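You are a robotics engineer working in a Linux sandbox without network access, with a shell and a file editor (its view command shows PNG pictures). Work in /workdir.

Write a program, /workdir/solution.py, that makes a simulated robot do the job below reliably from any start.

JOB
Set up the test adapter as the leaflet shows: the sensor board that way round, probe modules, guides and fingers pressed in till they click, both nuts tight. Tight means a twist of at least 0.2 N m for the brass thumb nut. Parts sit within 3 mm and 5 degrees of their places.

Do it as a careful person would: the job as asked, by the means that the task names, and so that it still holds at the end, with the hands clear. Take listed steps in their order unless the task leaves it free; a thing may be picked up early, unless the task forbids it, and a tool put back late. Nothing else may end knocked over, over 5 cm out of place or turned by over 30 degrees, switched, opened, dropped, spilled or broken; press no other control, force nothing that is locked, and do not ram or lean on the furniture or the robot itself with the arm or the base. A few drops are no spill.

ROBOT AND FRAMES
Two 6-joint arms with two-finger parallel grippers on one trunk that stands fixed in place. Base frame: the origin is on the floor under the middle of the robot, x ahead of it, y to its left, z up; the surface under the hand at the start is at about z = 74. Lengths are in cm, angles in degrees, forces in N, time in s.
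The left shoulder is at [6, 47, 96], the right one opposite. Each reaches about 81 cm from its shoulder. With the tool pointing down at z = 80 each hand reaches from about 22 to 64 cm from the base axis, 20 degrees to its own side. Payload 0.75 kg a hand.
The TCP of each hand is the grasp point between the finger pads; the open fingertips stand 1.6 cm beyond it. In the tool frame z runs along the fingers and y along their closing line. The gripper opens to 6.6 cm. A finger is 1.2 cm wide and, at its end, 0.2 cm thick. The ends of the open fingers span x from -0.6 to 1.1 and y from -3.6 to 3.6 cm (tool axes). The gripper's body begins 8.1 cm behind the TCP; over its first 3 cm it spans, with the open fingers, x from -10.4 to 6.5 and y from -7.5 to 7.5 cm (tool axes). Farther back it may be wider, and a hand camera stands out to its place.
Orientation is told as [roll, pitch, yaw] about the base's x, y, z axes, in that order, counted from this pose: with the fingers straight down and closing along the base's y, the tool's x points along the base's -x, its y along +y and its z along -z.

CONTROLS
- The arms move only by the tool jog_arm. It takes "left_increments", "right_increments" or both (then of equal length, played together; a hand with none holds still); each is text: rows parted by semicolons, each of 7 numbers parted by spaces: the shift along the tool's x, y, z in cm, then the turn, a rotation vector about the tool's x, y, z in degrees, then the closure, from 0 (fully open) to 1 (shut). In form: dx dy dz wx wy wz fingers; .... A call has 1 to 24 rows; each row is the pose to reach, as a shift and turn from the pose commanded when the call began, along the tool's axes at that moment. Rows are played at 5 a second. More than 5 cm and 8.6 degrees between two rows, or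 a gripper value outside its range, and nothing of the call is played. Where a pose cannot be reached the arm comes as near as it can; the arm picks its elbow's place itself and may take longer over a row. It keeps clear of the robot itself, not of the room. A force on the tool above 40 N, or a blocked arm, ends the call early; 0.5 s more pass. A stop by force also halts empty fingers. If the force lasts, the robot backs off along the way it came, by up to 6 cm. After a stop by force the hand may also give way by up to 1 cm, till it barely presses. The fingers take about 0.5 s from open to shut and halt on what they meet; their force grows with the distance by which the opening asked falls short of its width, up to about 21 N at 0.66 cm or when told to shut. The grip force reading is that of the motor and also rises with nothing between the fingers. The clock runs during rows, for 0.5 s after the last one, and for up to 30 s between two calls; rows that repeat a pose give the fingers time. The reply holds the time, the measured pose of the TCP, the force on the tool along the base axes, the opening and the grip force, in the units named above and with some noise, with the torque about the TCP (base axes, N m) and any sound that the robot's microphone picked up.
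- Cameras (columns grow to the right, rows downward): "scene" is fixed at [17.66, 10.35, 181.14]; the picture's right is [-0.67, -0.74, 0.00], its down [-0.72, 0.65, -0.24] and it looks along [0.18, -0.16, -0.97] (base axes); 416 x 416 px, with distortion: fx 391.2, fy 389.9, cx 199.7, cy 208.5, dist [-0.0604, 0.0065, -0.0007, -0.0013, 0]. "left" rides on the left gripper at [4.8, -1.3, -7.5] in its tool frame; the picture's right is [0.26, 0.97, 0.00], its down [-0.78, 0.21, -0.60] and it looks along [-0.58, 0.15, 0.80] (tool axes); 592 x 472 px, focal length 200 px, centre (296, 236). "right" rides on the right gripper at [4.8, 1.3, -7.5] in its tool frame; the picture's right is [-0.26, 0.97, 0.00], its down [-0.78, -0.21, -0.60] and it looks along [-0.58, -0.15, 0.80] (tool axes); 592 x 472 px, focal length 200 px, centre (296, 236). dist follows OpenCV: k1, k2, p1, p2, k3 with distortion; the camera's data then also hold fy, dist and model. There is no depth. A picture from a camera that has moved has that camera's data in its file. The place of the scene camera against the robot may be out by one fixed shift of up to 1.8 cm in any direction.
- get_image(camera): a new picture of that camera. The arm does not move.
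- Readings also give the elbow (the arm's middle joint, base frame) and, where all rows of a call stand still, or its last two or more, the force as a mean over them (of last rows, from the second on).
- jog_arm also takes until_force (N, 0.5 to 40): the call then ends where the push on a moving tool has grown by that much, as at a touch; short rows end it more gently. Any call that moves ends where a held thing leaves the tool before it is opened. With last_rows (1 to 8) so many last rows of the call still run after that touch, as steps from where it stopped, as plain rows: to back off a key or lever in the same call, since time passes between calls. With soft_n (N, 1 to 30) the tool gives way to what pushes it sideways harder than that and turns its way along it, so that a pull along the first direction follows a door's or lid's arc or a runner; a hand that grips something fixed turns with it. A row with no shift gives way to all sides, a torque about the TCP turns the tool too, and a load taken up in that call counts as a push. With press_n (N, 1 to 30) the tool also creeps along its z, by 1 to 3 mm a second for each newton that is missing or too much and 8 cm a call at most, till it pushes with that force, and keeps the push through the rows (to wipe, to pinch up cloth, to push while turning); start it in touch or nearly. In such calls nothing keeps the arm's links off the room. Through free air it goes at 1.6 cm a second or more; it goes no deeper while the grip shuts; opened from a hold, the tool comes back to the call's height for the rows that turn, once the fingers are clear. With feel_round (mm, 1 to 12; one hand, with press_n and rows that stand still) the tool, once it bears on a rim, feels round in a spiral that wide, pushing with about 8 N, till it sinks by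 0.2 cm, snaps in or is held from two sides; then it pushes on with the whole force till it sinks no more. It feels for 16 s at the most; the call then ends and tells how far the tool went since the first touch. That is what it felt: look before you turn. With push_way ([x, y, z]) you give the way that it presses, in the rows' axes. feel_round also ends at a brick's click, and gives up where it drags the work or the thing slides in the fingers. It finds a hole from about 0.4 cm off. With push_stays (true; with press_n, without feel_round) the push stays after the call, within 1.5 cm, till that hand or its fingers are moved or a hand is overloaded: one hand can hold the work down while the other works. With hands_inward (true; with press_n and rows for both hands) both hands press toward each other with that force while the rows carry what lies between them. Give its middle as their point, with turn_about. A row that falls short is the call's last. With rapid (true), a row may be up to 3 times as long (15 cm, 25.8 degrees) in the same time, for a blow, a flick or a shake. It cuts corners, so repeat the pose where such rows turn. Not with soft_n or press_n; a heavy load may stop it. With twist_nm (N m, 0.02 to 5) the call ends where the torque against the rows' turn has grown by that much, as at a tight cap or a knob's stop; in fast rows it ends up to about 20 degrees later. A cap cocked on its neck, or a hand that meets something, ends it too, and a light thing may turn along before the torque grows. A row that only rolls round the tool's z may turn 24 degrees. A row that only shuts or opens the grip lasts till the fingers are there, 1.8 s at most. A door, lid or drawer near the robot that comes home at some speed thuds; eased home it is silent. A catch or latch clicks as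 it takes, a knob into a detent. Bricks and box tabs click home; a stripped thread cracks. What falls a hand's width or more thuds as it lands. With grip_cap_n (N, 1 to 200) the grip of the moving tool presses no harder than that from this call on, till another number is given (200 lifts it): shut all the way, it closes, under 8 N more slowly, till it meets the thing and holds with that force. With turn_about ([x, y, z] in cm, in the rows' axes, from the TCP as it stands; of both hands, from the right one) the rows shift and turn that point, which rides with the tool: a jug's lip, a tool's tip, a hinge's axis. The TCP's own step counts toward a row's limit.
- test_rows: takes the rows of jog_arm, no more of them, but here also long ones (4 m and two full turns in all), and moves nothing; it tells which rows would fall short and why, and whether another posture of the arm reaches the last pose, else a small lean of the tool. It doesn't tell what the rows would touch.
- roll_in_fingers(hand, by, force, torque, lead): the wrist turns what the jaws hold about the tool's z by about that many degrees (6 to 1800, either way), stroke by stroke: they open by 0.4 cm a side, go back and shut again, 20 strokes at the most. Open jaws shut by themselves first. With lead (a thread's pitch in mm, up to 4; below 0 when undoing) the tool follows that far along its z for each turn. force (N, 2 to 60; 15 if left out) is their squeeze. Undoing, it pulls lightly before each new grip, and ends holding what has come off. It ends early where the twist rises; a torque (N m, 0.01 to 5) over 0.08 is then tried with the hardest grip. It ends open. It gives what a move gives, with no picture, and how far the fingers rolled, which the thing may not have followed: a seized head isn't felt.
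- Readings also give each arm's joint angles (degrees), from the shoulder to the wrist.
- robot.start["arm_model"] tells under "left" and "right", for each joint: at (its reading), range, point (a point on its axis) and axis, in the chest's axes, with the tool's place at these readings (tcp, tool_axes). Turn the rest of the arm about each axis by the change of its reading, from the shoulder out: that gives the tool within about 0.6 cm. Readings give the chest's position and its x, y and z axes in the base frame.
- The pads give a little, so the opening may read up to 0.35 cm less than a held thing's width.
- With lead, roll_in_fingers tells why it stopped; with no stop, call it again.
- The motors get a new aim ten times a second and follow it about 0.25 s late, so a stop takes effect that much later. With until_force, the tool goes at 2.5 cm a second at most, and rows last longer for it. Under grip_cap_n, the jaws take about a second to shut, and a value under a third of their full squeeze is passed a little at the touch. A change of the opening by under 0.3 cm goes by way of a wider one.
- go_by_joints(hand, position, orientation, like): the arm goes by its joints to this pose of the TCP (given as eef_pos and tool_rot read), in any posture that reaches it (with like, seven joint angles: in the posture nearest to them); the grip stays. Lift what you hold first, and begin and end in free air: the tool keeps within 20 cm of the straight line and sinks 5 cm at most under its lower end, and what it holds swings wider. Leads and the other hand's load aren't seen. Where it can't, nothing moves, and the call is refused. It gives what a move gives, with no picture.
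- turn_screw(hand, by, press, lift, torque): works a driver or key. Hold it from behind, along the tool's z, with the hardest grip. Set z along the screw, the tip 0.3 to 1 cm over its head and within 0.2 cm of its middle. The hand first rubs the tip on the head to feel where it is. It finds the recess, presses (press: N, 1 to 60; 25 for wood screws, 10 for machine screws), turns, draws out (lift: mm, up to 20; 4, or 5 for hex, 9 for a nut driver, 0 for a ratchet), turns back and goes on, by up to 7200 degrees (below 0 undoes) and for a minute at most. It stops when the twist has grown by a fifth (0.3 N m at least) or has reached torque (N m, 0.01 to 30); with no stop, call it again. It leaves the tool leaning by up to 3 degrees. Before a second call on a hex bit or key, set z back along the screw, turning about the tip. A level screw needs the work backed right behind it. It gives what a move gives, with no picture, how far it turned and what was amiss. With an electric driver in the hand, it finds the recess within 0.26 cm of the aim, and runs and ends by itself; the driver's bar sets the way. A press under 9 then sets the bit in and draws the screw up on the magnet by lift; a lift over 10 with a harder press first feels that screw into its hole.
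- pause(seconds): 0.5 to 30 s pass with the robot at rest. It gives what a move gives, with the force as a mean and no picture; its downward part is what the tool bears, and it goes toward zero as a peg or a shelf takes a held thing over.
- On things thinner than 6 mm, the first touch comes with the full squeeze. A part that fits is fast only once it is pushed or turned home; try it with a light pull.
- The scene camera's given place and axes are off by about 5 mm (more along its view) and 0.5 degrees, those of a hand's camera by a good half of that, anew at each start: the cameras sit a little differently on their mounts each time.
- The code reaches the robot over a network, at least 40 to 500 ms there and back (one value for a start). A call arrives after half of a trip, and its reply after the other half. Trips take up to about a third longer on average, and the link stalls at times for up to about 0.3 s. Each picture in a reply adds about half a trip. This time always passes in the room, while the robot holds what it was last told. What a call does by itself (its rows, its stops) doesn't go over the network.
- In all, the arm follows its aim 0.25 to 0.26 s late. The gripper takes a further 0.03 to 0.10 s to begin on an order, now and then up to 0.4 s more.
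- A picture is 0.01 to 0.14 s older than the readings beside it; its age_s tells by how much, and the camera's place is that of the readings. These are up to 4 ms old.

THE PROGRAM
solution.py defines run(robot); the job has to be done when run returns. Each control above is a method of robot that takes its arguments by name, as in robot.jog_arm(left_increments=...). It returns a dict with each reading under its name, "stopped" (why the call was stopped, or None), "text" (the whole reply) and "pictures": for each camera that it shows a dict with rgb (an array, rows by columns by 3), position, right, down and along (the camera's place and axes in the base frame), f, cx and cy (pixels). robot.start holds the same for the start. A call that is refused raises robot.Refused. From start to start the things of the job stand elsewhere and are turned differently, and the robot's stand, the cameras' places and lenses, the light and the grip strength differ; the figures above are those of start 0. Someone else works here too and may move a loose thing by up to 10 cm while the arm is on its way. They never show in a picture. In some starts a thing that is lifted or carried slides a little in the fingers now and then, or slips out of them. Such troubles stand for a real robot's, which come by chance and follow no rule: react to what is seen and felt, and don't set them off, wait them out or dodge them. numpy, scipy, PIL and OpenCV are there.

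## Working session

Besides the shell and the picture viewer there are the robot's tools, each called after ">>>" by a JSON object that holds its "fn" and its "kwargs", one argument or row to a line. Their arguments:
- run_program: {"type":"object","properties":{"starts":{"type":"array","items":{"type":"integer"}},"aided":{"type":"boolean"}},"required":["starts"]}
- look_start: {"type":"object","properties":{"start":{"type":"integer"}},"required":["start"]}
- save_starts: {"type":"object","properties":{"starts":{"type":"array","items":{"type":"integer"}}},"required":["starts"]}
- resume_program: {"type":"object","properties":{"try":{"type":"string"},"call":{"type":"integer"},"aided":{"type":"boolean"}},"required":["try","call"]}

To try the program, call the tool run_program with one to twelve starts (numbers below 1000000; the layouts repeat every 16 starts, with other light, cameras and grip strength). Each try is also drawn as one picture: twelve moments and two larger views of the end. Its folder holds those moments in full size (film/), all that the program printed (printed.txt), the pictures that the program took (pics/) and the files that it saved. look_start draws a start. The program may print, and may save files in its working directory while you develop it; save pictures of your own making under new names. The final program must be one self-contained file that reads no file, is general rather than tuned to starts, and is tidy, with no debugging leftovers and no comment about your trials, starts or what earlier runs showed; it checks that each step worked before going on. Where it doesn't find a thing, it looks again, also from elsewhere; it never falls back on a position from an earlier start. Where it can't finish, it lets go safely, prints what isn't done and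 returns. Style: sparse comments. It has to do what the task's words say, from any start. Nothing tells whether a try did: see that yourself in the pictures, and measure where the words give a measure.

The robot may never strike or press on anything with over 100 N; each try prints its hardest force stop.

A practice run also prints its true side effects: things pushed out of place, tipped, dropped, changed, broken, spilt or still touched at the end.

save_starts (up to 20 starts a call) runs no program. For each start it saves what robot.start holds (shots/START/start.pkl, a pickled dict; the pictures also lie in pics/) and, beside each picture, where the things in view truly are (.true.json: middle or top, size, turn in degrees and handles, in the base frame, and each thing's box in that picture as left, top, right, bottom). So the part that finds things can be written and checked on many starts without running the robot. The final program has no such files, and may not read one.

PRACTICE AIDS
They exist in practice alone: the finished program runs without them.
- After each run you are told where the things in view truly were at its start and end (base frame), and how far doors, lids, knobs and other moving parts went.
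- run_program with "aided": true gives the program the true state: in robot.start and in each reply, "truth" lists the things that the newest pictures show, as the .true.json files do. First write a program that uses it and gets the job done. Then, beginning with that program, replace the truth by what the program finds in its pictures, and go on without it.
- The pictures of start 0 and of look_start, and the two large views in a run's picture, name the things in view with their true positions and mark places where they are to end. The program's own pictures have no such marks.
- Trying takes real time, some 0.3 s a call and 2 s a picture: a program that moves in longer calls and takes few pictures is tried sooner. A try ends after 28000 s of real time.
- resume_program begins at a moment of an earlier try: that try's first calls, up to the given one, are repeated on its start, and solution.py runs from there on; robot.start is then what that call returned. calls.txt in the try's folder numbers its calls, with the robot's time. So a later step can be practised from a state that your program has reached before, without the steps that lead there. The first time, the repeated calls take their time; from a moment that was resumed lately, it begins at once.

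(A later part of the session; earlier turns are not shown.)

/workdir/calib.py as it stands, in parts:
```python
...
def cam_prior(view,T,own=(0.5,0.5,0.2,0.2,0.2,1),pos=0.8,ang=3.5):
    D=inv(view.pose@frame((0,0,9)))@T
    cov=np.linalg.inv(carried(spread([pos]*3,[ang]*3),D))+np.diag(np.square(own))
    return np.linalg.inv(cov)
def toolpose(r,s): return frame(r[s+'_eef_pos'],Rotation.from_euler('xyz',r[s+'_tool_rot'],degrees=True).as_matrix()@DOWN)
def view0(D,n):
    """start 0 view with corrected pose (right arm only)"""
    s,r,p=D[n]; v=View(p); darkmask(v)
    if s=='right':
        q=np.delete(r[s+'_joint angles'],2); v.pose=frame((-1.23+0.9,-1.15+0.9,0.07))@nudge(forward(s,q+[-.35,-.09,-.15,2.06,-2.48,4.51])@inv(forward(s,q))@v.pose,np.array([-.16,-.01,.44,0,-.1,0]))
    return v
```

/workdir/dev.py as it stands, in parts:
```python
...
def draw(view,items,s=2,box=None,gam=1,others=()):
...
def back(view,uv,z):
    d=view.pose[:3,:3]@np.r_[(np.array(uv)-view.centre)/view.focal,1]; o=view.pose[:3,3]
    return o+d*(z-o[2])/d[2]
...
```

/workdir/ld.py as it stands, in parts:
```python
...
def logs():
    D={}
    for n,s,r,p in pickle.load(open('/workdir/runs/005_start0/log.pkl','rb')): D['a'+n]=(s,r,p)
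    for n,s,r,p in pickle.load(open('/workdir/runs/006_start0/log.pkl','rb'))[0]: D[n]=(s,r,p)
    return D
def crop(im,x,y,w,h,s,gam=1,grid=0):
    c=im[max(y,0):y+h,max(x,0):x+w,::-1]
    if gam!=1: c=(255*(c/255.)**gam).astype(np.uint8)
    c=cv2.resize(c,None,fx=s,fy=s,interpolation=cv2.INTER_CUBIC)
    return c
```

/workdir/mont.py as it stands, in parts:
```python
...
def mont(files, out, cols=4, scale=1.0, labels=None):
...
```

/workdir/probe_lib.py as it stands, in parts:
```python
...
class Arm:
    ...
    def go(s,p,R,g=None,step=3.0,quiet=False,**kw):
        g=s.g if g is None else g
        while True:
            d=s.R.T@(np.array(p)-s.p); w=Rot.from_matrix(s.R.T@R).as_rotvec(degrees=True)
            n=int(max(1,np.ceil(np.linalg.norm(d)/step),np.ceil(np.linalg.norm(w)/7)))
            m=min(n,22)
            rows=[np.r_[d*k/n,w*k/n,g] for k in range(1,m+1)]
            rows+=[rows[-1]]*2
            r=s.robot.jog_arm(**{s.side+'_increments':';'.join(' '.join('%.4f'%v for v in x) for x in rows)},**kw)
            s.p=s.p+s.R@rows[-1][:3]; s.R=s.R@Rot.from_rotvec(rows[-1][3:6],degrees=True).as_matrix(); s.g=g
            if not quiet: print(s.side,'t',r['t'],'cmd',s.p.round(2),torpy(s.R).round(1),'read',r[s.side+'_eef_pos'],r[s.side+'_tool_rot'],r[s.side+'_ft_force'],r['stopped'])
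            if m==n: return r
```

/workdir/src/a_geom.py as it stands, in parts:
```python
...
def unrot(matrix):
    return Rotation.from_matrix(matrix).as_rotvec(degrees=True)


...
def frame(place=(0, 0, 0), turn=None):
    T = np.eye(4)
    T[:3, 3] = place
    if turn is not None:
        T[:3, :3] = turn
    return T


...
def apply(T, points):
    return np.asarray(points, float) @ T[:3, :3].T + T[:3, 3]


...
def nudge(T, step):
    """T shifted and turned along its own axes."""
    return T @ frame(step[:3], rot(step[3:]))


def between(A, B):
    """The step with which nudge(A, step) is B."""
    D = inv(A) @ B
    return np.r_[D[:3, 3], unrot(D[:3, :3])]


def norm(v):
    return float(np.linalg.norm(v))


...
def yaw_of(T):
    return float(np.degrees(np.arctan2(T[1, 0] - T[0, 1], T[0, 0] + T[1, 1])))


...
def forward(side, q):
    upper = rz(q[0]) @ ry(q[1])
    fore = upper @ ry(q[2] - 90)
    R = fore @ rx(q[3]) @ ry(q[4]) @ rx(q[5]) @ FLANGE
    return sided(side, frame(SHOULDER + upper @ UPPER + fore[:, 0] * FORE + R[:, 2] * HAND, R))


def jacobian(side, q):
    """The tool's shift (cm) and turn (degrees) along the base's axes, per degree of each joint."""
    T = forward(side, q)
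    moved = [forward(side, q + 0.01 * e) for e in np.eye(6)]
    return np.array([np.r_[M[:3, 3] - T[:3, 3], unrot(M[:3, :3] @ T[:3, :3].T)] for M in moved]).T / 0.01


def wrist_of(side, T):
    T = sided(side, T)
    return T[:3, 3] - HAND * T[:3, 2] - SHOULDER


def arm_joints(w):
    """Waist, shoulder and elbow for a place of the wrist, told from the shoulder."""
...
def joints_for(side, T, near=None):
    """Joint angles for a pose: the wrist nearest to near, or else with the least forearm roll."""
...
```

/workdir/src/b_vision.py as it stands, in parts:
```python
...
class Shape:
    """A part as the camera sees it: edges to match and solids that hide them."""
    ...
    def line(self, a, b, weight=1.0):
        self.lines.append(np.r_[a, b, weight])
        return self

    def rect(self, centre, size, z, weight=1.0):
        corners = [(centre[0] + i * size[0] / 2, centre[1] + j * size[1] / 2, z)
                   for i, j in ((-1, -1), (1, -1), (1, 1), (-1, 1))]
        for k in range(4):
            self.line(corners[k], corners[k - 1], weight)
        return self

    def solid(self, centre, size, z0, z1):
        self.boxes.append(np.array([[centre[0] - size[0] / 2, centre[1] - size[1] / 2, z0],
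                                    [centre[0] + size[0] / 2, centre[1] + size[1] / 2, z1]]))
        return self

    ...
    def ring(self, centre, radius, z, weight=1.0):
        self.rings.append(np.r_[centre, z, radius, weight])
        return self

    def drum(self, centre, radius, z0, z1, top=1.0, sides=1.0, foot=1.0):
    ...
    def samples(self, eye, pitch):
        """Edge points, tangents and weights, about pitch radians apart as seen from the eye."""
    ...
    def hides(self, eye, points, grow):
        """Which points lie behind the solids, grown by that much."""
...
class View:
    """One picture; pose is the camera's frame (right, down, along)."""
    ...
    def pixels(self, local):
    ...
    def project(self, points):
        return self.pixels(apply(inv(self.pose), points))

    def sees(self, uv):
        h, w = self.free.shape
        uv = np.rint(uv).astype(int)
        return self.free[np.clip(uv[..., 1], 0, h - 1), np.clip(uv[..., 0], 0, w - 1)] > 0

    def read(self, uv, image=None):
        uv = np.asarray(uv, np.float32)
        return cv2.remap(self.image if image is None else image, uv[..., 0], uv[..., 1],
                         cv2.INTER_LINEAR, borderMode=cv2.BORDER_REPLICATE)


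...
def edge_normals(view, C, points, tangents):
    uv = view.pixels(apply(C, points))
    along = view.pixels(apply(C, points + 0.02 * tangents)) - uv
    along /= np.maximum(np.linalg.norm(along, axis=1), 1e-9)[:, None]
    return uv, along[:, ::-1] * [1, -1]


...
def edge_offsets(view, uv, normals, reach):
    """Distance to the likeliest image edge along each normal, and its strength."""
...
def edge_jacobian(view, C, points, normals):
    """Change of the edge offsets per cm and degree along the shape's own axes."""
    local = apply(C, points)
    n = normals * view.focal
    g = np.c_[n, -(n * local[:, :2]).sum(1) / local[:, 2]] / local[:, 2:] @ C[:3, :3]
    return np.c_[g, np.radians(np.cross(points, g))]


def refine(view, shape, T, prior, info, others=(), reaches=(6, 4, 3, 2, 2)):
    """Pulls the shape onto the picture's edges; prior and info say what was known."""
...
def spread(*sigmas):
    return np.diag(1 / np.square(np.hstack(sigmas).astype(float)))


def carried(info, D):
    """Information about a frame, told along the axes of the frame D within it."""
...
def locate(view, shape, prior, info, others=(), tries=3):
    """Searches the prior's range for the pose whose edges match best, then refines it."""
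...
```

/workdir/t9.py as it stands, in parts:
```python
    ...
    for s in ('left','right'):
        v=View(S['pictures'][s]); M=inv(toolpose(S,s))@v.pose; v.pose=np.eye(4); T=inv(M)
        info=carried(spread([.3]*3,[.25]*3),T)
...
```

```bash
cd /workdir && cat > src/c_arm.py <<'E'


# ------------------------------------------------------------------ the hand

OPEN = 6.6
TIP = np.array([0.25, 0.0, 1.68])
BLADE = np.array([(-0.23, 0.05, 1.7), (0.75, 0.05, 1.7), (-0.23, 0.25, 1.7), (0.75, 0.25, 1.7), (2.15, 0.45, -4.0),
                  (2.15, 2.67, -4.0), (-2.65, 0.7, -5.1), (-2.4, 0.75, -5.7), (-2.0, 2.7, -5.5)])
KNUCKLE = np.array([(x, d, z) for x, z in ((2.15, -4.0), (2.5, -4.7), (2.58, -5.4), (2.3, -5.8), (0, -5.9))
                    for d in (0.55, 2.75)])
SLIDE = np.array([(x, d, z) for x in (-1.9, 1.95) for d in (0.78, 2.75) for z in (-5.8, -7.4)])


def on_finger(points, width, sign):
    return (np.asarray(points, float) + [0, width / 2, 0]) * [1, sign, 1]


def finger_edges(width):
    shape = Shape()
    for sign in (-1, 1):
        shape.line(*on_finger([(0.71, 0.57, 1.72), (1.48, 1.97, -1.78)], width, sign))
        shape.line(*on_finger([(-0.23, 0.09, 1.72), (-2.41, 0.68, -4.28)], width, sign))
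        shape.line(*on_finger([(0.71, 0.05, 1.72), (-0.23, 0.05, 1.72)], width, sign), 2.0)
    return shape


class Halt(Exception):
    """A step did not work out."""


# ------------------------------------------------------------------- the arm

STIFFNESS = np.radians([43.0, 265.0, 227.0, 10.0, 37.0, 10.4])
LIMITS = np.array([[-170, 170], [-100, 67], [20, 160], [-168, 168], [-100, 121], [-168, 168]])


def pose_read(reply, side):
    turn = Rotation.from_euler('xyz', reply[side + '_tool_rot'], degrees=True).as_matrix()
    return frame(reply[side + '_eef_pos'], turn @ DOWN)


def gap(A, B):
    """Shift and turn from A to B along the base's axes."""
    return np.r_[B[:3, 3] - A[:3, 3], unrot(B[:3, :3] @ A[:3, :3].T)]


class Arm:
    """One arm. Poses are true ones: the readings with the joints' offsets added.

    Friction leaves each joint a dead band round its aim; lean tells at which end of it the joint rests.
    """

    def __init__(self, robot, side):
        self.robot, self.side = robot, side
        self.nominal = inv(pose_read(robot.start, side)) @ View(robot.start['pictures'][side]).pose
        self.errors = np.zeros(12)
        self.take(robot.start)
        self.aim, self.lean, self.lost = self.q.copy(), np.zeros(6), True
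        self.closure, self.sounds = 0.0, ''

    def take(self, reply):
        self.fuse(np.delete(reply[self.side + '_joint angles'], 2).astype(float), pose_read(reply, self.side))
        self.width = float(reply[self.side + '_width'])
        self.reply = reply

    def fuse(self, q, T):
        weight = 1 / np.r_[[0.015] * 3, [0.05] * 3]
        A = np.vstack([jacobian(self.side, q) * weight[:, None], np.eye(6) / 0.08])
        self.q = q + np.linalg.lstsq(A, np.r_[gap(forward(self.side, q), T) * weight, np.zeros(6)], rcond=None)[0]

    @property
    def pose(self):
        return forward(self.side, self.q + self.errors[:6])

    def camera(self, errors=None):
        errors = self.errors if errors is None else errors
        return forward(self.side, self.q + errors[:6]) @ nudge(self.nominal, errors[6:])

    def joints(self, T, near=None):
        return joints_for(self.side, T, None if near is None else near + self.errors[:6]) - self.errors[:6]

    def view_of(self, picture):
        view = View(picture)
        self.fuse(self.q, view.pose @ inv(self.nominal))
        view.pose = nudge(self.nominal, self.errors[6:])
        mask = np.zeros_like(view.free)
        for part in (BLADE, KNUCKLE, SLIDE):
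            for sign in (-1, 1):
                outline = np.clip(view.project(on_finger(part, self.width, sign)), -5000, 5000)
                cv2.fillConvexPoly(mask, cv2.convexHull(np.rint(outline).astype(np.int32)), 1)
        view.free[cv2.dilate(mask, np.ones((7, 7), np.uint8)) > 0] = 0
        view.pose = self.camera()
        return view

    def look(self):
        return self.view_of(self.robot.get_image(camera=self.side)['pictures'][self.side])

    def band(self, q):
        """Middle and half width of each joint's dead band, which follow the arm's weight."""
        J = jacobian(self.side, q)
        elbow = 30.6 * np.sin(np.radians(q[1] + 11.2))
        wrist = norm(wrist_of(self.side, forward(self.side, q))[:2])
        sag = 0.12 + 0.0145 * elbow + 0.0105 * wrist + 0.25 * max(-J[2, 4], 0)
        middle = np.array([0, -sag, -0.42, 1.1 * J[2, 3], 0.4 * J[2, 4], 0])
        return middle, np.array([0.13, 0.1 + 0.68 * sag, 0.4, 0.15, 0.19, 0.14])

    def send(self, aims, closures=None, **options):
        start = forward(self.side, self.aim)
        closures = [self.closure] * len(aims) if closures is None else closures
        rows = ';'.join(' '.join('%.4f' % v for v in np.r_[between(start, forward(self.side, q)), c])
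                        for q, c in zip(aims, closures))
        reply = self.robot.jog_arm(**{self.side + '_increments': rows}, **options)
        self.aim, self.closure = np.array(aims[-1]), closures[-1]
        self.take(reply)
        self.sounds += ' '.join(line for line in reply['text'].lower().split('\n') if 'sound' in line)
        if reply['stopped'] or 'out of reach' in reply['text']:
            self.aim, self.lean, self.lost = self.q + self.band(self.q)[0], np.zeros(6), True
            return False
        return True

    def play(self, aims, **options):
        """Sends the aims in as many rows and calls as the limits ask for."""
        rows, last = [], self.aim
        for q in aims:
            step = gap(forward(self.side, last), forward(self.side, q))
            n = int(max(norm(step[:3]) / 4.5, norm(step[3:]) / 7.8, np.abs(q - last).max() / 12)) + 1
            rows += [last + (q - last) * k / n for k in range(1, n + 1)]
            last = q
        calls = -(-len(rows) // 20)
        return all(self.send(part, **options) for part in np.array_split(np.array(rows), calls))

    def regain(self):
        """Makes the commanded pose known again; the hand must be in free air."""
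        aim = self.q + self.band(self.q)[0]
        aim[2] = max(aim[2], LIMITS[2, 0] + 4)
        T = forward(self.side, aim)
        turn = Rotation.from_matrix(T[:3, :3] @ DOWN).as_euler('xyz', degrees=True)
        try:
            self.take(self.robot.go_by_joints(hand=self.side, position=T[:3, 3].tolist(), orientation=turn.tolist(),
                                              like=np.insert(aim, 2, 0).tolist()))
        except self.robot.Refused:
            return
        self.aim, self.lean, self.lost = aim, np.zeros(6), False

    def follow(self, path, **options):
        """Moves along joint angles, taking up each joint's dead band where it turns back."""
        aims, last = [], self.q
        for k, q in enumerate(path):
            ahead = path[min(k + 1, len(path) - 1)] - last
            lean = np.where(np.abs(ahead) > 0.08, np.sign(ahead), self.lean)
            if k == 0 and (lean != self.lean)[:3].any():
                middle, half = self.band(last)
                aims.append(last + middle + 0.85 * half * lean)
            middle, half = self.band(q)
            aims.append(q + middle + 0.95 * half * lean)
            self.lean, last = lean, q
        return self.play(aims, **options)

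    def line_to(self, T, start=None, pace=2.5):
        """Joint angles along a straight line, easing in and out."""
        q = self.q if start is None else start
        A = forward(self.side, q + self.errors[:6])
        goal, step = self.joints(T, q), gap(A, T)
        return self.course(q, goal, [A[:3, 3], T[:3, 3]], pace) if norm(step[3:]) > 12 else self.straight(q, A, step, pace)

    def straight(self, q, A, step, pace):
        n, path = int(max(norm(step[:3]) / pace, norm(step[3:]) / 4) * 1.4) + 2, []
        for t in np.sin(np.arange(1, n + 1) / n * np.pi / 2):
            q = self.joints(frame(A[:3, 3] + t * step[:3], rot(t * step[3:]) @ A[:3, :3]), q)
            q[2] = max(q[2], LIMITS[2, 0] - 2)
            path.append(q)
        return path

    def course(self, q0, q1, places, pace=3.5, turning=(0.0, 1.0)):
        """Joint angles that lead the TCP through the places while the wrist's joints turn evenly."""
        places = np.array(places)
        lengths = np.r_[0, np.cumsum(np.linalg.norm(np.diff(places, axis=0), axis=1) + 1e-6)]
        turn = np.abs(q1 - q0).max() / (turning[1] - turning[0])
        n = int(max(lengths[-1] / pace, turn / 7) * 1.25) + 3
        offsets, path, q = self.errors[:6], [], q0 + self.errors[:6]
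        for s in np.arange(1, n) / n:
            t = s - 0.1 * np.sin(2 * np.pi * s)
            place = np.array([np.interp(t * lengths[-1], lengths, places[:, i]) for i in range(3)])
            q = np.r_[q[:3], (q0 + offsets + np.interp(t, turning, (0, 1)) * (q1 - q0))[3:]]
            for _ in range(12):
                wrist = wrist_of(self.side, frame(place, forward(self.side, q)[:3, :3]))
                wrist[:2] *= min(1.0, np.sqrt(max(60.15 ** 2 - wrist[2] ** 2, 1)) / norm(wrist[:2]))
                q[:3] += 0.7 * (arm_joints(wrist) - q[:3])
            path.append(q - offsets)
        return path + [q1]

    def correction(self, T, slack):
        """The joint step toward T that spares the big joints, as they stick and slip, where the wrist can do it."""
        J, error = jacobian(self.side, self.q + self.errors[:6]), gap(self.pose, T)
        weight = 1 / np.r_[0.03, 0.03, slack, 0.3, 0.3, 0.3]
        best = None
        for k in range(8):
            used = np.array([k & 1, k & 2, k & 4, 1, 1, 1]) > 0
            A = np.vstack([J[:, used] * weight[:, None], np.eye(used.sum()) * 0.25])
            b = np.r_[error * weight, np.zeros(used.sum())]
            step = np.zeros(6)
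            step[used] = np.linalg.lstsq(A, b, rcond=None)[0]
            cost = norm(A @ step[used] - b) ** 2 + (used[:3] * np.where(step * self.lean < 0, 5.0, 1.5)[:3]).sum()
            if best is None or cost < best[0]:
                best = cost, step
        return best[1]

    def step(self, step, pace=0.25, **options):
        """A small joint step from where the arm rests."""
        half = self.band(self.q)[1]
        lean = np.where(np.abs(step) > 0.04, np.sign(step), self.lean)
        start = self.aim + 0.85 * half * (lean - self.lean)
        length = norm(jacobian(self.side, self.q)[:3] @ step)
        n = min(int(length / pace) + 2, 12)
        aims = [start] if (lean != self.lean)[:3].any() else []
        self.lean = lean
        return self.play(aims + [start + t * step for t in np.sin(np.arange(1, n + 1) / n * np.pi / 2)], **options)

    def settle(self, T, within=0.06, slack=0.12, tries=4, **options):
        """Steps toward T till it is met within that much sideways; returns what is left."""
        for _ in range(tries):
            error = gap(self.pose, T)
            if norm(error[:2]) < within and abs(error[2]) < 1.5 * slack and norm(error[3:]) < 0.6 + 3 * within:
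                break
            if not self.step(self.correction(T, slack), **options):
                break
        return gap(self.pose, T)

    def move(self, T, pace=2.5):
        if not self.follow(self.line_to(T, pace=pace)):
            raise Halt('the %s arm was stopped on its way' % self.side)

    def travel(self, T, height):
        """Up to that height, across and down to T."""
        if self.lost:
            self.regain()
        here, there = self.pose[:3, 3], T[:3, 3]
        top = [np.r_[p[:2], max(height, p[2])] for p in (here, there)]
        lengths = np.array([top[0][2] - here[2], norm(top[1] - top[0]), top[1][2] - there[2]]) + 0.5
        turning = np.cumsum(lengths)[:2] / lengths.sum() + np.array([-0.3, 0.3]) * lengths[[0, 2]] / lengths.sum()
        if not self.follow(self.course(self.q, self.joints(T), [here, *top, there], turning=turning)):
            raise Halt('the %s arm was stopped on its way' % self.side)

    def fingers(self, width, rows=3, **options):
        closure = float(np.clip(1 - width / OPEN, 0, 1))
        self.send([self.aim] * rows, [closure] * rows, **options)

    def load(self, force, at):
        """The change of aim with which the joints bear on a point with that force."""
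        J = jacobian(self.side, self.q + self.errors[:6])
        moment = np.cross(at - self.pose[:3, 3], force)
        return (np.degrees(J[:3].T @ force) + J[3:].T @ moment) / 100 / STIFFNESS


class Rig:
    """Learns the joints' offsets, the cameras' mounts and the base plate's place from pictures of the plate."""

    def __init__(self, arms, base):
        self.arms = arms
        own = np.r_[0.5, 0.5, 0.5, 3.5, 3.5, 3.5, 0.3, 0.3, 0.35, 0.25, 0.25, 0.25]
        self.state = np.r_[np.zeros(24), base[:3, 3], yaw_of(base)]
        self.cov = np.diag(np.r_[own, own, 1.2, 1.2, 0.03, 2.5] ** 2)

    def base(self, state=None):
        state = self.state if state is None else state
        return frame(state[24:27], rz(state[27]))

    def own(self, arm, state):
        k = 12 * self.arms.index(arm)
        return state[k:k + 12]

    def linear(self, seen):
        now = seen(self.state)
        return now, np.array([between(now, seen(self.state + 0.01 * e)) for e in np.eye(28)]).T / 0.01

    def update(self, seen, measured, noise):
        start = self.state
        for _ in range(2):
            now, H = self.linear(seen)
            gain = self.cov @ H.T @ np.linalg.inv(H @ self.cov @ H.T + noise)
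            self.state = start + gain @ (between(now, measured) + H @ (self.state - start))
        self.cov = self.cov - gain @ H @ self.cov
        for arm in self.arms:
            arm.errors = self.own(arm, self.state).copy()

    def doubt(self, arm, T):
        """Covariance of a thing's pose as this arm's camera would tell it."""
        H = self.linear(lambda state: inv(arm.camera(self.own(arm, state))) @ T)[1]
        return H @ self.cov @ H.T

    def learn_mount(self, arm, picture):
        view = View(picture)
        view.pose, T = np.eye(4), inv(arm.nominal)
        weak = carried(spread([0.4] * 3, [0.3] * 3), T)
        fit = locate(view, finger_edges(arm.width), T, weak)
        if fit.share > 0.75:
            self.update(lambda state: inv(nudge(arm.nominal, self.own(arm, state)[6:])), fit.pose,
                        np.linalg.inv(fit.info) + np.diag(np.square([0.02, 0.02, 0.02, 0.1, 0.1, 0.1])))
        return fit.share > 0.75

    def learn_base(self, arm, view, shape, others=()):
        """Fits the base plate in this view; returns its pose there, or None."""
        def seen(state):
            return inv(arm.camera(self.own(arm, state))) @ self.base(state)

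        flex = carried(spread([0.07] * 3, [0.12] * 3), inv(arm.pose) @ self.base())
        H = self.linear(seen)[1]
        cov = H @ self.cov @ H.T + np.linalg.inv(flex)
        search = locate if np.sqrt(np.diag(cov)[:3].max()) > 0.2 else lambda *a: refine(*a[:3], *a[2:], (4, 3, 2, 2))
        fit = search(view, shape, self.base(), np.linalg.inv(2 * cov), others)
        if fit.share < 0.45 or fit.count < 25:
            return None
        measured = inv(view.pose) @ fit.pose
        self.update(seen, measured, 2 * np.linalg.inv(fit.info) + np.linalg.inv(flex))
        view.pose = arm.camera()
        return view.pose @ measured
E
cat > src/d_parts.py <<'E'


# ----------------------------------------------------------------- the parts

def base_shape():
    """Its frame: middle of the top face, x away from the robot, y to the left."""
    shape = Shape().box((0, 0), (8.99, 22.92), -2.08, 0, foot=0.3, sides=0.5)
    for k in range(6):
        shape.rect((0, (2.5 - k) * 1.9), (1.98, 1.21), 0, 0.7)
    for i in (-1, 1):
        shape.drum((0, i * 9.5), 0.385, 0, 6.5, top=0, foot=0.5).drum((0, i * 9.5), 0.37, 6.5, 8.39, foot=0)
        shape.box((0, i * 12.57), (2.39, 2.22), -2.08, -1.73, foot=0, sides=0)
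    return shape
E
cat > t10.py <<'E'
from calib import *
import time
D=logs()
class R: start=pickle.load(open('shots/0/start.pkl','rb'))
arms=[Arm(R,'left'),Arm(R,'right')]; rig=Rig(arms,frame((58.5,-4.5,76.08))); A=dict(zip(('left','right'),arms))
for a in arms: print(rig.learn_mount(a,R.start['pictures'][a.side]))
for n in ['base1','baseL1','base2','abaseL1','base3','base4','base5','base6','base7','base8','base9','base10','abase2','abase3','abase4','abase5','abase6','agrip1','bar1','leaf2','brd1','leafL1','grip1']:
    s,r,p=D[n]; a=A[s]; a.take(r); v=a.view_of(p); t=time.time(); T=rig.learn_base(a,v,base_shape())
    print(n.ljust(8),'%.2fs'%(time.time()-t),None if T is None else between(rig.base(),T),a.errors[:6],rig.state[24:])
print(rig.state[:24].reshape(4,6)); print(np.sqrt(np.diag(rig.cov)))
pickle.dump((rig.state,rig.cov),open('rig0.pkl','wb'))
rows=pickle.load(open('fric.pkl','rb')); res=[]
for st,s,q,sg,e in rows[::3]:
    m,h=A[s].band(q); res.append(np.r_[e-m-h*sg,sg,q[1]])
res=np.array(res); print(res[:,:6].mean(0),(res[:,:6]*res[:,6:12]).mean(0),res[:,:6].std(0))
for lo,hi in((0,15),(15,25),(25,40),(40,60)): m=(res[:,12]>lo)&(res[:,12]<hi); print(lo,res[m,:6].mean(0))
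E
python3 t10.py
```

```text
True
True
base1    0.33s [ 0.    0.   -0.   -0.03 -0.   -0.01] [-0.11 -0.25 -0.13  2.35 -2.14  3.79] [58.86 -3.71 76.08  0.8 ]
baseL1   0.32s [ 0.   -0.01  0.01  0.18  0.01  0.02] [-0.37 -0.04  0.06 -0.1  -0.22 -0.82] [59.06 -4.03 76.08  0.81]
base2    0.02s [ 0.02 -0.    0.02 -0.08  0.04 -0.07] [-0.36 -0.22  0.04  2.14 -2.57  3.94] [59.16 -3.91 76.08  0.58]
abaseL1  0.02s [-0.01  0.   -0.01  0.03 -0.17  0.01] [-0.65 -0.04  0.03  0.55 -0.25 -1.59] [59.13 -3.89 76.08  0.67]
base3    0.02s [ 0.04  0.01  0.   -0.06  0.03 -0.11] [-0.31 -0.16 -0.01  2.06 -2.63  4.03] [59.17 -3.83 76.08  0.56]
base4    0.02s [-0.01  0.01  0.   -0.01  0.04 -0.08] [-0.31 -0.16 -0.02  2.07 -2.62  4.04] [59.17 -3.83 76.08  0.52]
base5    0.02s [ 0.    0.03 -0.02  0.03 -0.09  0.06] [-0.3  -0.18  0.04  1.97 -2.68  4.12] [59.18 -3.83 76.08  0.54]
base6    0.02s [ 0.04 -0.05 -0.03 -0.03 -0.01 -0.02] [-0.28 -0.21  0.1   1.99 -2.67  4.19] [59.16 -3.83 76.08  0.45]
base7    0.02s [ 0.01 -0.01  0.02 -0.03 -0.05 -0.03] [-0.28 -0.23  0.13  2.   -2.66  4.23] [59.15 -3.84 76.08  0.4 ]
base8    0.02s [ 0.03 -0.01 -0.01 -0.02  0.01 -0.03] [-0.28 -0.24  0.15  2.   -2.68  4.23] [59.16 -3.84 76.08  0.4 ]
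base9    0.02s [ 0.05  0.01 -0.01  0.01 -0.02  0.03] [-0.28 -0.22  0.12  2.   -2.67  4.21] [59.17 -3.83 76.07  0.42]
base10   0.02s [ 0.01 -0.01 -0.02  0.1   0.05  0.  ] [-0.27 -0.23  0.12  1.99 -2.67  4.21] [59.16 -3.83 76.07  0.44]
abase2   0.02s [-0.01  0.01 -0.03 -0.01 -0.02  0.05] [-0.27 -0.23  0.12  1.98 -2.65  4.23] [59.16 -3.83 76.07  0.42]
abase3   0.02s [ 0.    0.02 -0.   -0.04  0.05  0.01] [-0.26 -0.21  0.09  1.97 -2.63  4.25] [59.17 -3.83 76.07  0.41]
abase4   0.02s [-0.03 -0.   -0.02 -0.01  0.01 -0.01] [-0.26 -0.22  0.1   1.96 -2.63  4.27] [59.16 -3.83 76.07  0.39]
abase5   0.02s [-0.04  0.03 -0.03  0.01 -0.03  0.04] [-0.26 -0.23  0.13  1.95 -2.66  4.29] [59.16 -3.83 76.07  0.39]
abase6   0.02s [-0.05  0.02  0.   -0.   -0.    0.  ] [-0.27 -0.22  0.12  1.94 -2.66  4.29] [59.16 -3.83 76.07  0.4 ]
agrip1   0.31s [-0.    0.04 -0.01  0.03 -0.04  0.04] [-0.91  0.08 -0.31  1.41 -0.03 -2.76] [59.16 -3.83 76.07  0.33]
bar1     0.02s [-0.05 -0.05 -0.04  0.05  0.05  0.  ] [-0.93  0.13 -0.41  1.44  0.04 -2.73] [59.17 -3.84 76.07  0.38]
leaf2    0.02s [-0.16 -0.02 -0.1  -0.1  -0.02 -0.06] [-0.27 -0.2   0.04  1.97 -2.6   4.27] [59.16 -3.83 76.08  0.37]
brd1     0.02s [-0.06  0.02  0.08 -0.14  0.   -0.04] [-0.94  0.14 -0.45  1.42  0.11 -2.73] [59.16 -3.82 76.08  0.37]
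leafL1   0.02s [0.05 0.03 0.04 0.06 0.03 0.06] [-0.92  0.16 -0.48  1.4   0.13 -2.69] [59.16 -3.83 76.08  0.38]
grip1    0.02s [-0.04 -0.04 -0.01  0.02 -0.03 -0.04] [-0.94  0.16 -0.44  1.45  0.08 -2.71] [59.16 -3.83 76.08  0.39]
[[-0.94  0.16 -0.44  1.45  0.08 -2.71]
 [ 0.01 -0.08 -0.06  0.01  0.02  0.19]
 [-0.27 -0.21  0.06  1.98 -2.61  4.25]
 [-0.18  0.01  0.43  0.   -0.06  0.07]]
[0.07 0.15 0.21 0.15 0.11 0.2  0.03 0.03 0.03 0.09 0.12 0.12 0.09 0.12 0.2  0.08 0.11 0.19 0.02 0.02 0.03 0.05 0.1  0.11 0.07 0.08 0.03 0.09]
[ 0.01 -0.15 -0.02 -0.05 -0.03  0.05] [ 0.    0.11 -0.03 -0.02 -0.04 -0.01] [0.13 0.23 0.33 0.3  0.24 0.3 ]
0 [ 0.03 -0.07  0.11 -0.12 -0.16  0.13]
15 [-0.   -0.09  0.03 -0.04 -0.04  0.03]
25 [ 0.02 -0.2  -0.13 -0.08  0.05  0.05]
40 [ 0.01 -0.22 -0.08 -0.   -0.03  0.05]
```

```bash
cd /workdir && sed -i 's/sag = 0.12 + 0.0145 \* elbow + 0.0105 \* wrist/sag = 0.12 + 0.02 * elbow + 0.0112 * wrist/; s/0.1 + 0.68 \* sag/0.1 + 0.68 * sag/' src/c_arm.py && python3 - <<'E'
s=open('calib.py').read()
i=s.index('def view0')
s=s[:i]+'''class R0: start=pickle.load(open('/workdir/shots/0/start.pkl','rb'))
_A={}
def view0(D,n):
    s,r,p=D[n]
    if s not in _A:
        _A[s]=Arm(R0,s); st=pickle.load(open('/workdir/rig0.pkl','rb'))[0]; _A[s].errors=st[:12] if s=='left' else st[12:24]
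    _A[s].take(r); return _A[s].view_of(p)
def multi(make,P,T,views,stages,pos=.12,ang=.3):
    """one shared pose start; per-view poses tied to it by a prior"""
    from scipy.optimize import least_squares
    for free,reach in stages:
        for it in range(5):
            sh=make(P); shs=[make({**P,k:P[k]+1e-5}) for k in free]; n=len(free); H=np.eye(n+3)*.3; g=np.zeros(n+3)
            for view in views:
                eye=apply(inv(T),view.pose[:3,3]); C=inv(view.pose)@T
                p,t,w=sh.samples(eye,3/view.focal[0]); loc=apply(C,p)
                keep=(loc[:,2]>1.5)&view.sees(view.pixels(loc))&~sh.hides(eye,p,-0.025)
                ps=[s.samples(eye,3/view.focal[0])[0] for s in shs]
                if any(len(x)!=len(p) for x in ps) or keep.sum()<10: continue
                p0=p[keep]; uv,nr=edge_normals(view,C,p0,t[keep]); off,st=edge_offsets(view,uv,nr,reach)
                J=edge_jacobian(view,C,p0,nr)
                K=np.c_[np.array([((view.pixels(apply(C,x[keep]))-uv)*nr).sum(1)/1e-5 for x in ps]).T.reshape(len(uv),n),J[:,[0,1,5]]]
                W=w[keep]*st/(1+(off/(reach/2.2))**2)**2
                A=J.T@(J*W[:,None])+spread([pos]*3,[ang]*3)*8; B=J.T@(K*W[:,None]); b=J.T@(W*off); Ai=np.linalg.inv(A)
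                H+=K.T@(K*W[:,None])-B.T@Ai@B; g+=K.T@(W*off)-B.T@Ai@b
            d=np.linalg.solve(H,g); P={**P,**{k:P[k]+x for k,x in zip(free,d)}}; T=nudge(T,np.array([d[n],d[n+1],0,0,0,d[n+2]]))
    print(' '.join('%s=%.2f~%.2f'%(k,P[k],s) for k,s in zip(free,np.sqrt(np.diag(np.linalg.inv(H))))),T[:3,3],'%.2f'%yaw_of(T))
    return P,T
'''
open('calib.py','w').write(s)
E
cat > t8.py <<'E'
from calib import *
D=logs()
def tray(P):
    s=Shape().box((0,0),(P['w'],P['l']),0,P['h'],foot=0.6)
    for k in range(8):
        c=((k//4-.5)*5.8,(1.5-k%4)*4.8)
        if k<6: s.box(c,(P['ml'],P['mw']),P['h'],P['mh'],foot=.7)
        else: s.solid(c,(3.2,1.2),1.5,2.8)
    return s
V=[view0(D,n) for n in ['tray2','tray3','tray4','tray1','tray5','fing0','atray1','atray2','atray3','atray4']]
P=dict(w=10,l=18,h=1.5,ml=2.6,mw=1.5,mh=2.7)
P,T=multi(tray,P,frame((46.9,-26.5,74),rz(-17)),V,[([],8),(list(P),6),(list(P),2.5)])
ims=[draw(v,[(tray(P),T)],1,gam=.7) for v in V[:3]]
def block(P):
    s=Shape().box((0,0),(P['w'],P['l']),0,P['h'],foot=0.6)
    for k in (-1,0,1): s.drum((0,k*P['p']),P['r'],P['h'],P['z'],foot=.5)
    return s
V=[view0(D,n) for n in ['tray1','fing1','afing1','tray2','fing0','nut1','anut1','tray5']]
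P=dict(w=5,l=12,h=4,p=4.5,r=.8,z=5.5)
P,T=multi(block,P,frame((63,-26.4,74),rz(-14.5)),V,[(list(P),12),(list(P),6),(list(P),2.5)])
ims+=[draw(v,[(block(P),T)],1,gam=.7) for v in V[:3]]
def nut(P): return Shape().drum((0,0),P['r'],0,P['h']).ring((0,0),P['i'],P['h'])
V=[view0(D,n) for n in ['nut1','fing1','fing0','anut1','afing1']]
P,T=multi(nut,dict(r=1.3,h=1.4,i=.45),frame((62.7,-40.3,74)),V,[([],8),(['r','h','i'],2.5)])
def sleeve(P): return Shape().drum((0,0),P['r'],0,P['h']).ring((0,0),P['i'],P['h'])
V=[view0(D,n) for n in D if n not in('grip2',)]
P,T=multi(sleeve,dict(r=.9,h=1.8,i=.45),frame((43.8,-11.7,74)),V,[([],4),(['r','h','i'],2.5)])
P,T=multi(sleeve,dict(r=.9,h=3,i=.45),frame((43.6,-0.1,74)),V,[([],4),(['r','h','i'],2.5)])
mont(ims,'v/a.png',3,1)
E
python3 t8.py
```

```text
w=9.95~0.01 l=17.93~0.01 h=1.19~0.01 ml=2.57~0.01 mw=1.49~0.00 mh=2.55~0.01 [ 47.58 -26.3   74.  ] -16.37
w=5.00~0.01 l=11.99~0.03 h=4.17~0.02 p=4.52~0.01 r=0.81~0.00 z=5.54~0.02 [ 63.67 -26.08  74.  ] -14.75
r=1.25~0.02 h=1.45~0.07 i=0.47~0.03 [ 62.63 -40.21  74.  ] -0.00
r=0.81~0.02 h=1.78~0.03 i=0.45~0.02 [ 44.07 -11.57  74.  ] -0.00
r=0.82~0.02 h=3.03~0.02 i=0.45~0.02 [43.77  0.01 74.  ] 0.00
```

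View /workdir/v/a.png

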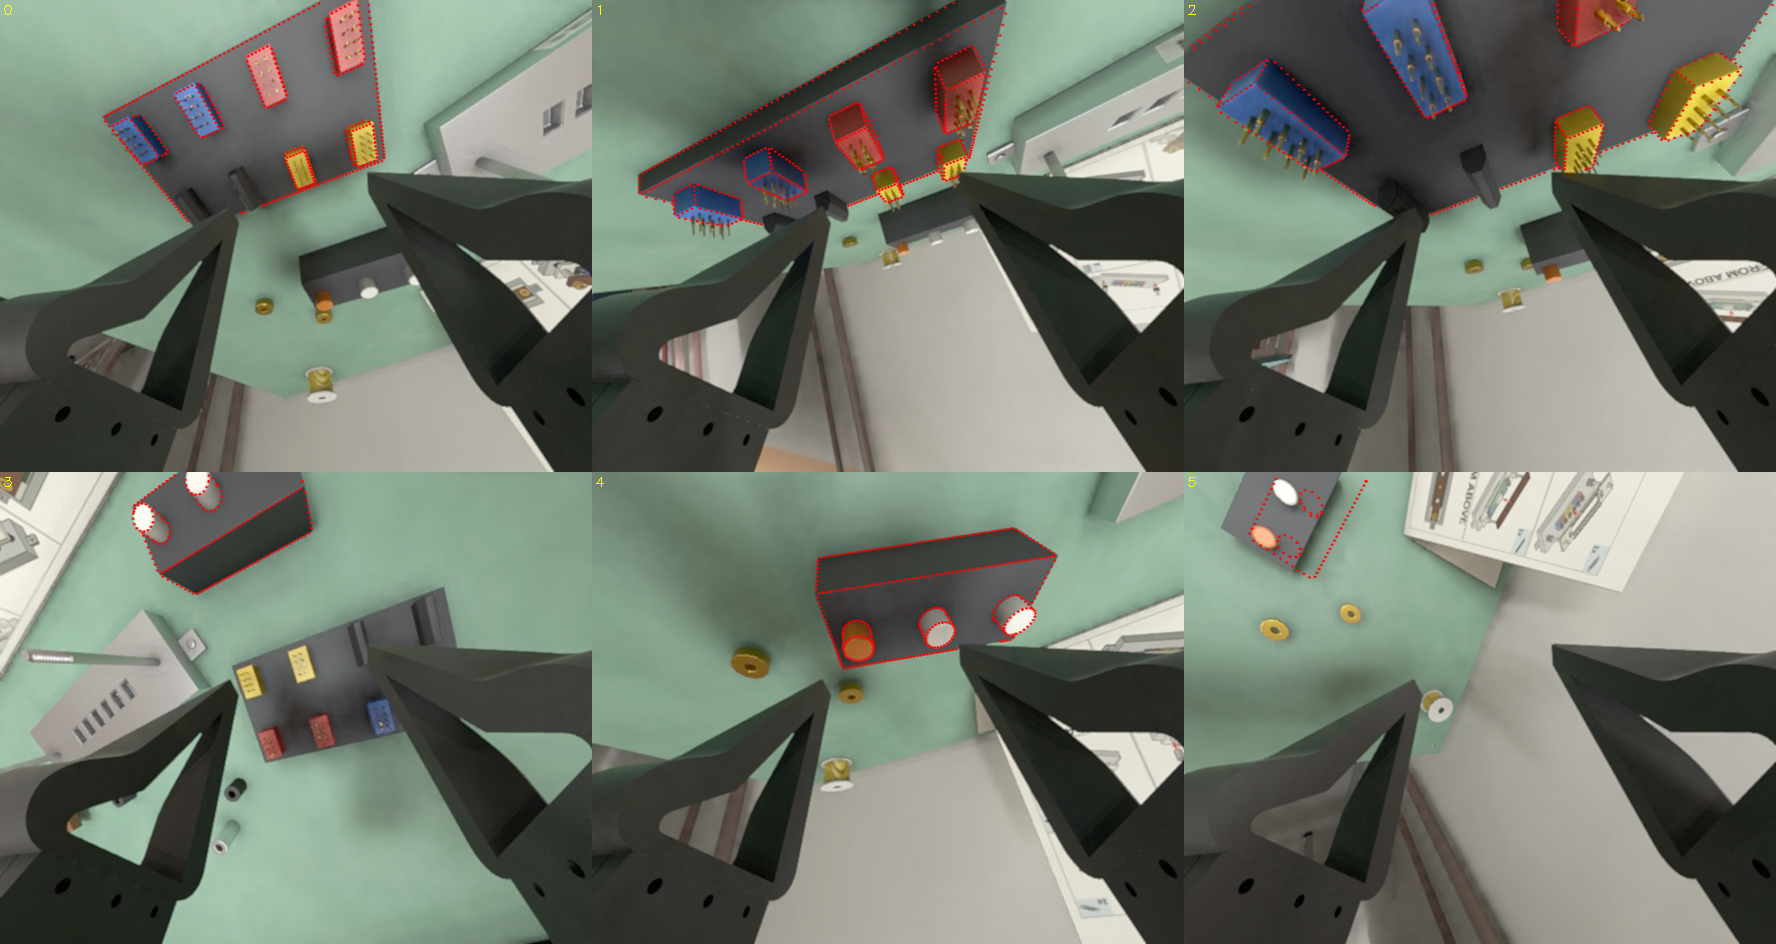

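```bash
cd /workdir && cat > t11.py <<'E'
from calib import *
from scipy.optimize import least_squares
D=logs()
def tray():
    s=Shape().box((0,0),(9.97,17.95),0,1.2,foot=0.6)
    for k in range(8):
        c=((k//4-.5)*5.8,(1.5-k%4)*4.8)
        if k<6: s.box(c,(2.58,1.49),1.2,2.57,foot=.7)
        else: s.solid(c,(3.2,1.2),1.5,2.8)
    return s
obs=[]
T0=frame((46.78,-26.55,74),rz(-17)); B=frame((59.16,-3.83,76.08),rz(.39))
for n in D:
    if D[n][0]!='right': continue
    v=view0(D,n); q=np.delete(D[n][1]['right_joint angles'],2)
    for k,(sh,T) in enumerate(((tray(),frame((47.4,-26.3,74),rz(-16.5))),(base_shape(),B))):
        f=locate(v,sh,T,cam_prior(v,T,own=[.01]*6,pos=.4,ang=.6))
        if f.share>.6 and f.count>90:
            obs.append((n,k,fused:=_A['right'].q.copy() if False else None,inv(v.pose)@f.pose,f.info)); 
            import calib; obs[-1]=(n,k,calib._A['right'].q.copy(),inv(v.pose)@f.pose,f.info)
            if k==0: print(n.ljust(8),q.round(0),'%.2f %3.0f'%(f.share,f.count),between(T0,f.pose))
a=calib._A['right']
def pred(x,o,mode):
    q=o[2]; d=x[:6].copy()
    if mode: 
        J=jacobian('right',q); d[1:5]+=x[18:22]*-J[2,1:5]
    return inv(forward('right',q+d)@nudge(a.nominal,x[6:12]))@([T0,B][o[1]]@frame((x[12+3*o[1]],x[13+3*o[1]],0),rz(x[14+3*o[1]])))
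for mode in (0,1):
  for tie in (5,.03):
    x0=np.r_[np.zeros(6),a.errors[6:],np.zeros(10)]; sig=np.r_[[5]*6,[.03]*3,[.2]*3,tie,tie,max(tie,.3),5,5,5,[2]*4]
    L=[np.linalg.cholesky(np.linalg.inv(2*np.linalg.inv(o[4])+np.diag(np.square([.05]*3+[.12]*3)))).T for o in obs]
    r=least_squares(lambda x:np.r_[np.concatenate([l@between(o[3],pred(x,o,mode)) for o,l in zip(obs,L)]),(x-x0)/sig],x0,loss='soft_l1')
    print(mode,tie,'cost %.0f n=%d'%(r.cost,len(obs)),r.x)
E
python3 t11.py
```

```text
abase7   [ 44.  36.  61. -24.  52. 172.] 0.85 123 [ 0.66  0.46 -0.2   0.11 -0.07  0.67]
abase8   [ 43.  37.  61. -24.  52. 172.] 0.87 127 [ 0.67  0.46 -0.18  0.1  -0.08  0.66]
abase9   [ 42.  40.  58. -24.  55. 172.] 0.83 133 [ 0.69  0.45 -0.19  0.03 -0.06  0.67]
atray2   [ 29.  51.  14. -13.  90.  88.] 0.72  94 [ 0.9   0.43  0.16  0.1  -0.12  0.87]
tray1    [  36.   25.  104.  -38.   40. -100.] 0.85 216 [ 0.69  0.49 -0.07 -0.14 -0.25  0.56]
fing0    [  21.   38.   81.  -23.   30. -142.] 0.78 166 [ 0.74  0.49 -0.04 -0.08  0.    0.49]
tray2    [26. 34. 82.  0. 64. 42.] 0.90 276 [ 0.63  0.5  -0.03  0.16 -0.03  0.72]
tray3    [ 47.  30. 113. -75.  41. 126.] 0.67 254 [ 0.63  0.44 -0.09 -0.01  0.19  0.54]
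tray4    [ 31.  29. 111. -49.  30.  89.] 0.76 217 [ 0.68  0.48 -0.07  0.09  0.39  0.57]
tray5    [ 22.  29. 101.   0.  50. -31.] 0.85 223 [ 0.65  0.45 -0.03 -0.12  0.23  0.68]
0 5 cost 28 n=32 [-0.27 -0.18  0.05  1.88 -2.57  4.41 -0.18  0.03  0.41 -0.04 -0.05  0.05  0.67  0.45  0.53  0.01 -0.03 -0.12  0.    0.    0.    0.  ]
0 0.03 cost 59 n=32 [-0.72 -0.35  0.37  1.87 -2.63  4.5  -0.18  0.03  0.38 -0.06 -0.05  0.06  0.79  0.07  0.02  0.25 -0.51 -0.61  0.    0.    0.    0.  ]
1 5 cost 27 n=32 [-0.26 -0.43  0.22  1.84 -2.55  4.43 -0.18  0.02  0.41 -0.05 -0.04  0.05  0.66  0.43  0.53 -0.   -0.04 -0.12  0.2  -0.2   0.27 -0.13]
1 0.03 cost 56 n=32 [-0.65 -0.79  0.81  1.82 -2.61  4.54 -0.18  0.03  0.39 -0.08 -0.04  0.07  0.72  0.07  0.05  0.19 -0.46 -0.59  0.38 -0.65  0.42  0.15]
```

```bash
cd /workdir && python3 - <<'E'
from calib import *
D=logs()
def orth(n,c,yaw,z,w,h,s=40,gam=2.2):
    v=view0(D,n); T=frame((c[0],c[1],z),rz(yaw))
    X,Y=np.meshgrid(np.arange(h*s),np.arange(w*s),indexing='ij'); P=np.stack([h/2-X/s,w/2-Y/s,0*X],-1)
    im=v.read(v.project(apply(T,P)),v.rgb)[:,:,::-1]; im=(255*(im/255.)**gam).astype(np.uint8).copy()
    for k in range(-11,12): cv2.line(im,(int((w/2-k)*s),0),(int((w/2-k)*s),8 if k else 20),(0,0,255)); cv2.line(im,(0,int((h/2-k)*s)),(8 if k else 20,int((h/2-k)*s)),(0,0,255))
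    return im
ims=[orth('acar2',(39.2,26.3),-16,75.8,23,8),orth('acar1',(39.2,26.3),-16,75.8,23,8),orth('acar3',(39.2,26.3),-16,75.8,23,8),orth('bar1',(39.2,26.3),-16,75.8,23,8),orth('abrd1',(47.6,23.9),-16,75.36,23,8,gam=1),orth('brd1',(55.2,21.7),-16,76.2,23,8,gam=1),
 crop(D['atray4'][2]['rgb'],0,0,1,1,1)]
ims[-1]=crop(D['tray4'][2]['rgb'],170,130,184,80,4,0.45); ims.append(crop(D['tray5'][2]['rgb'],160,130,184,120,2.66,0.45))
mont(ims,'v/a.png',2,1)
E
```

```text
(no output)
```

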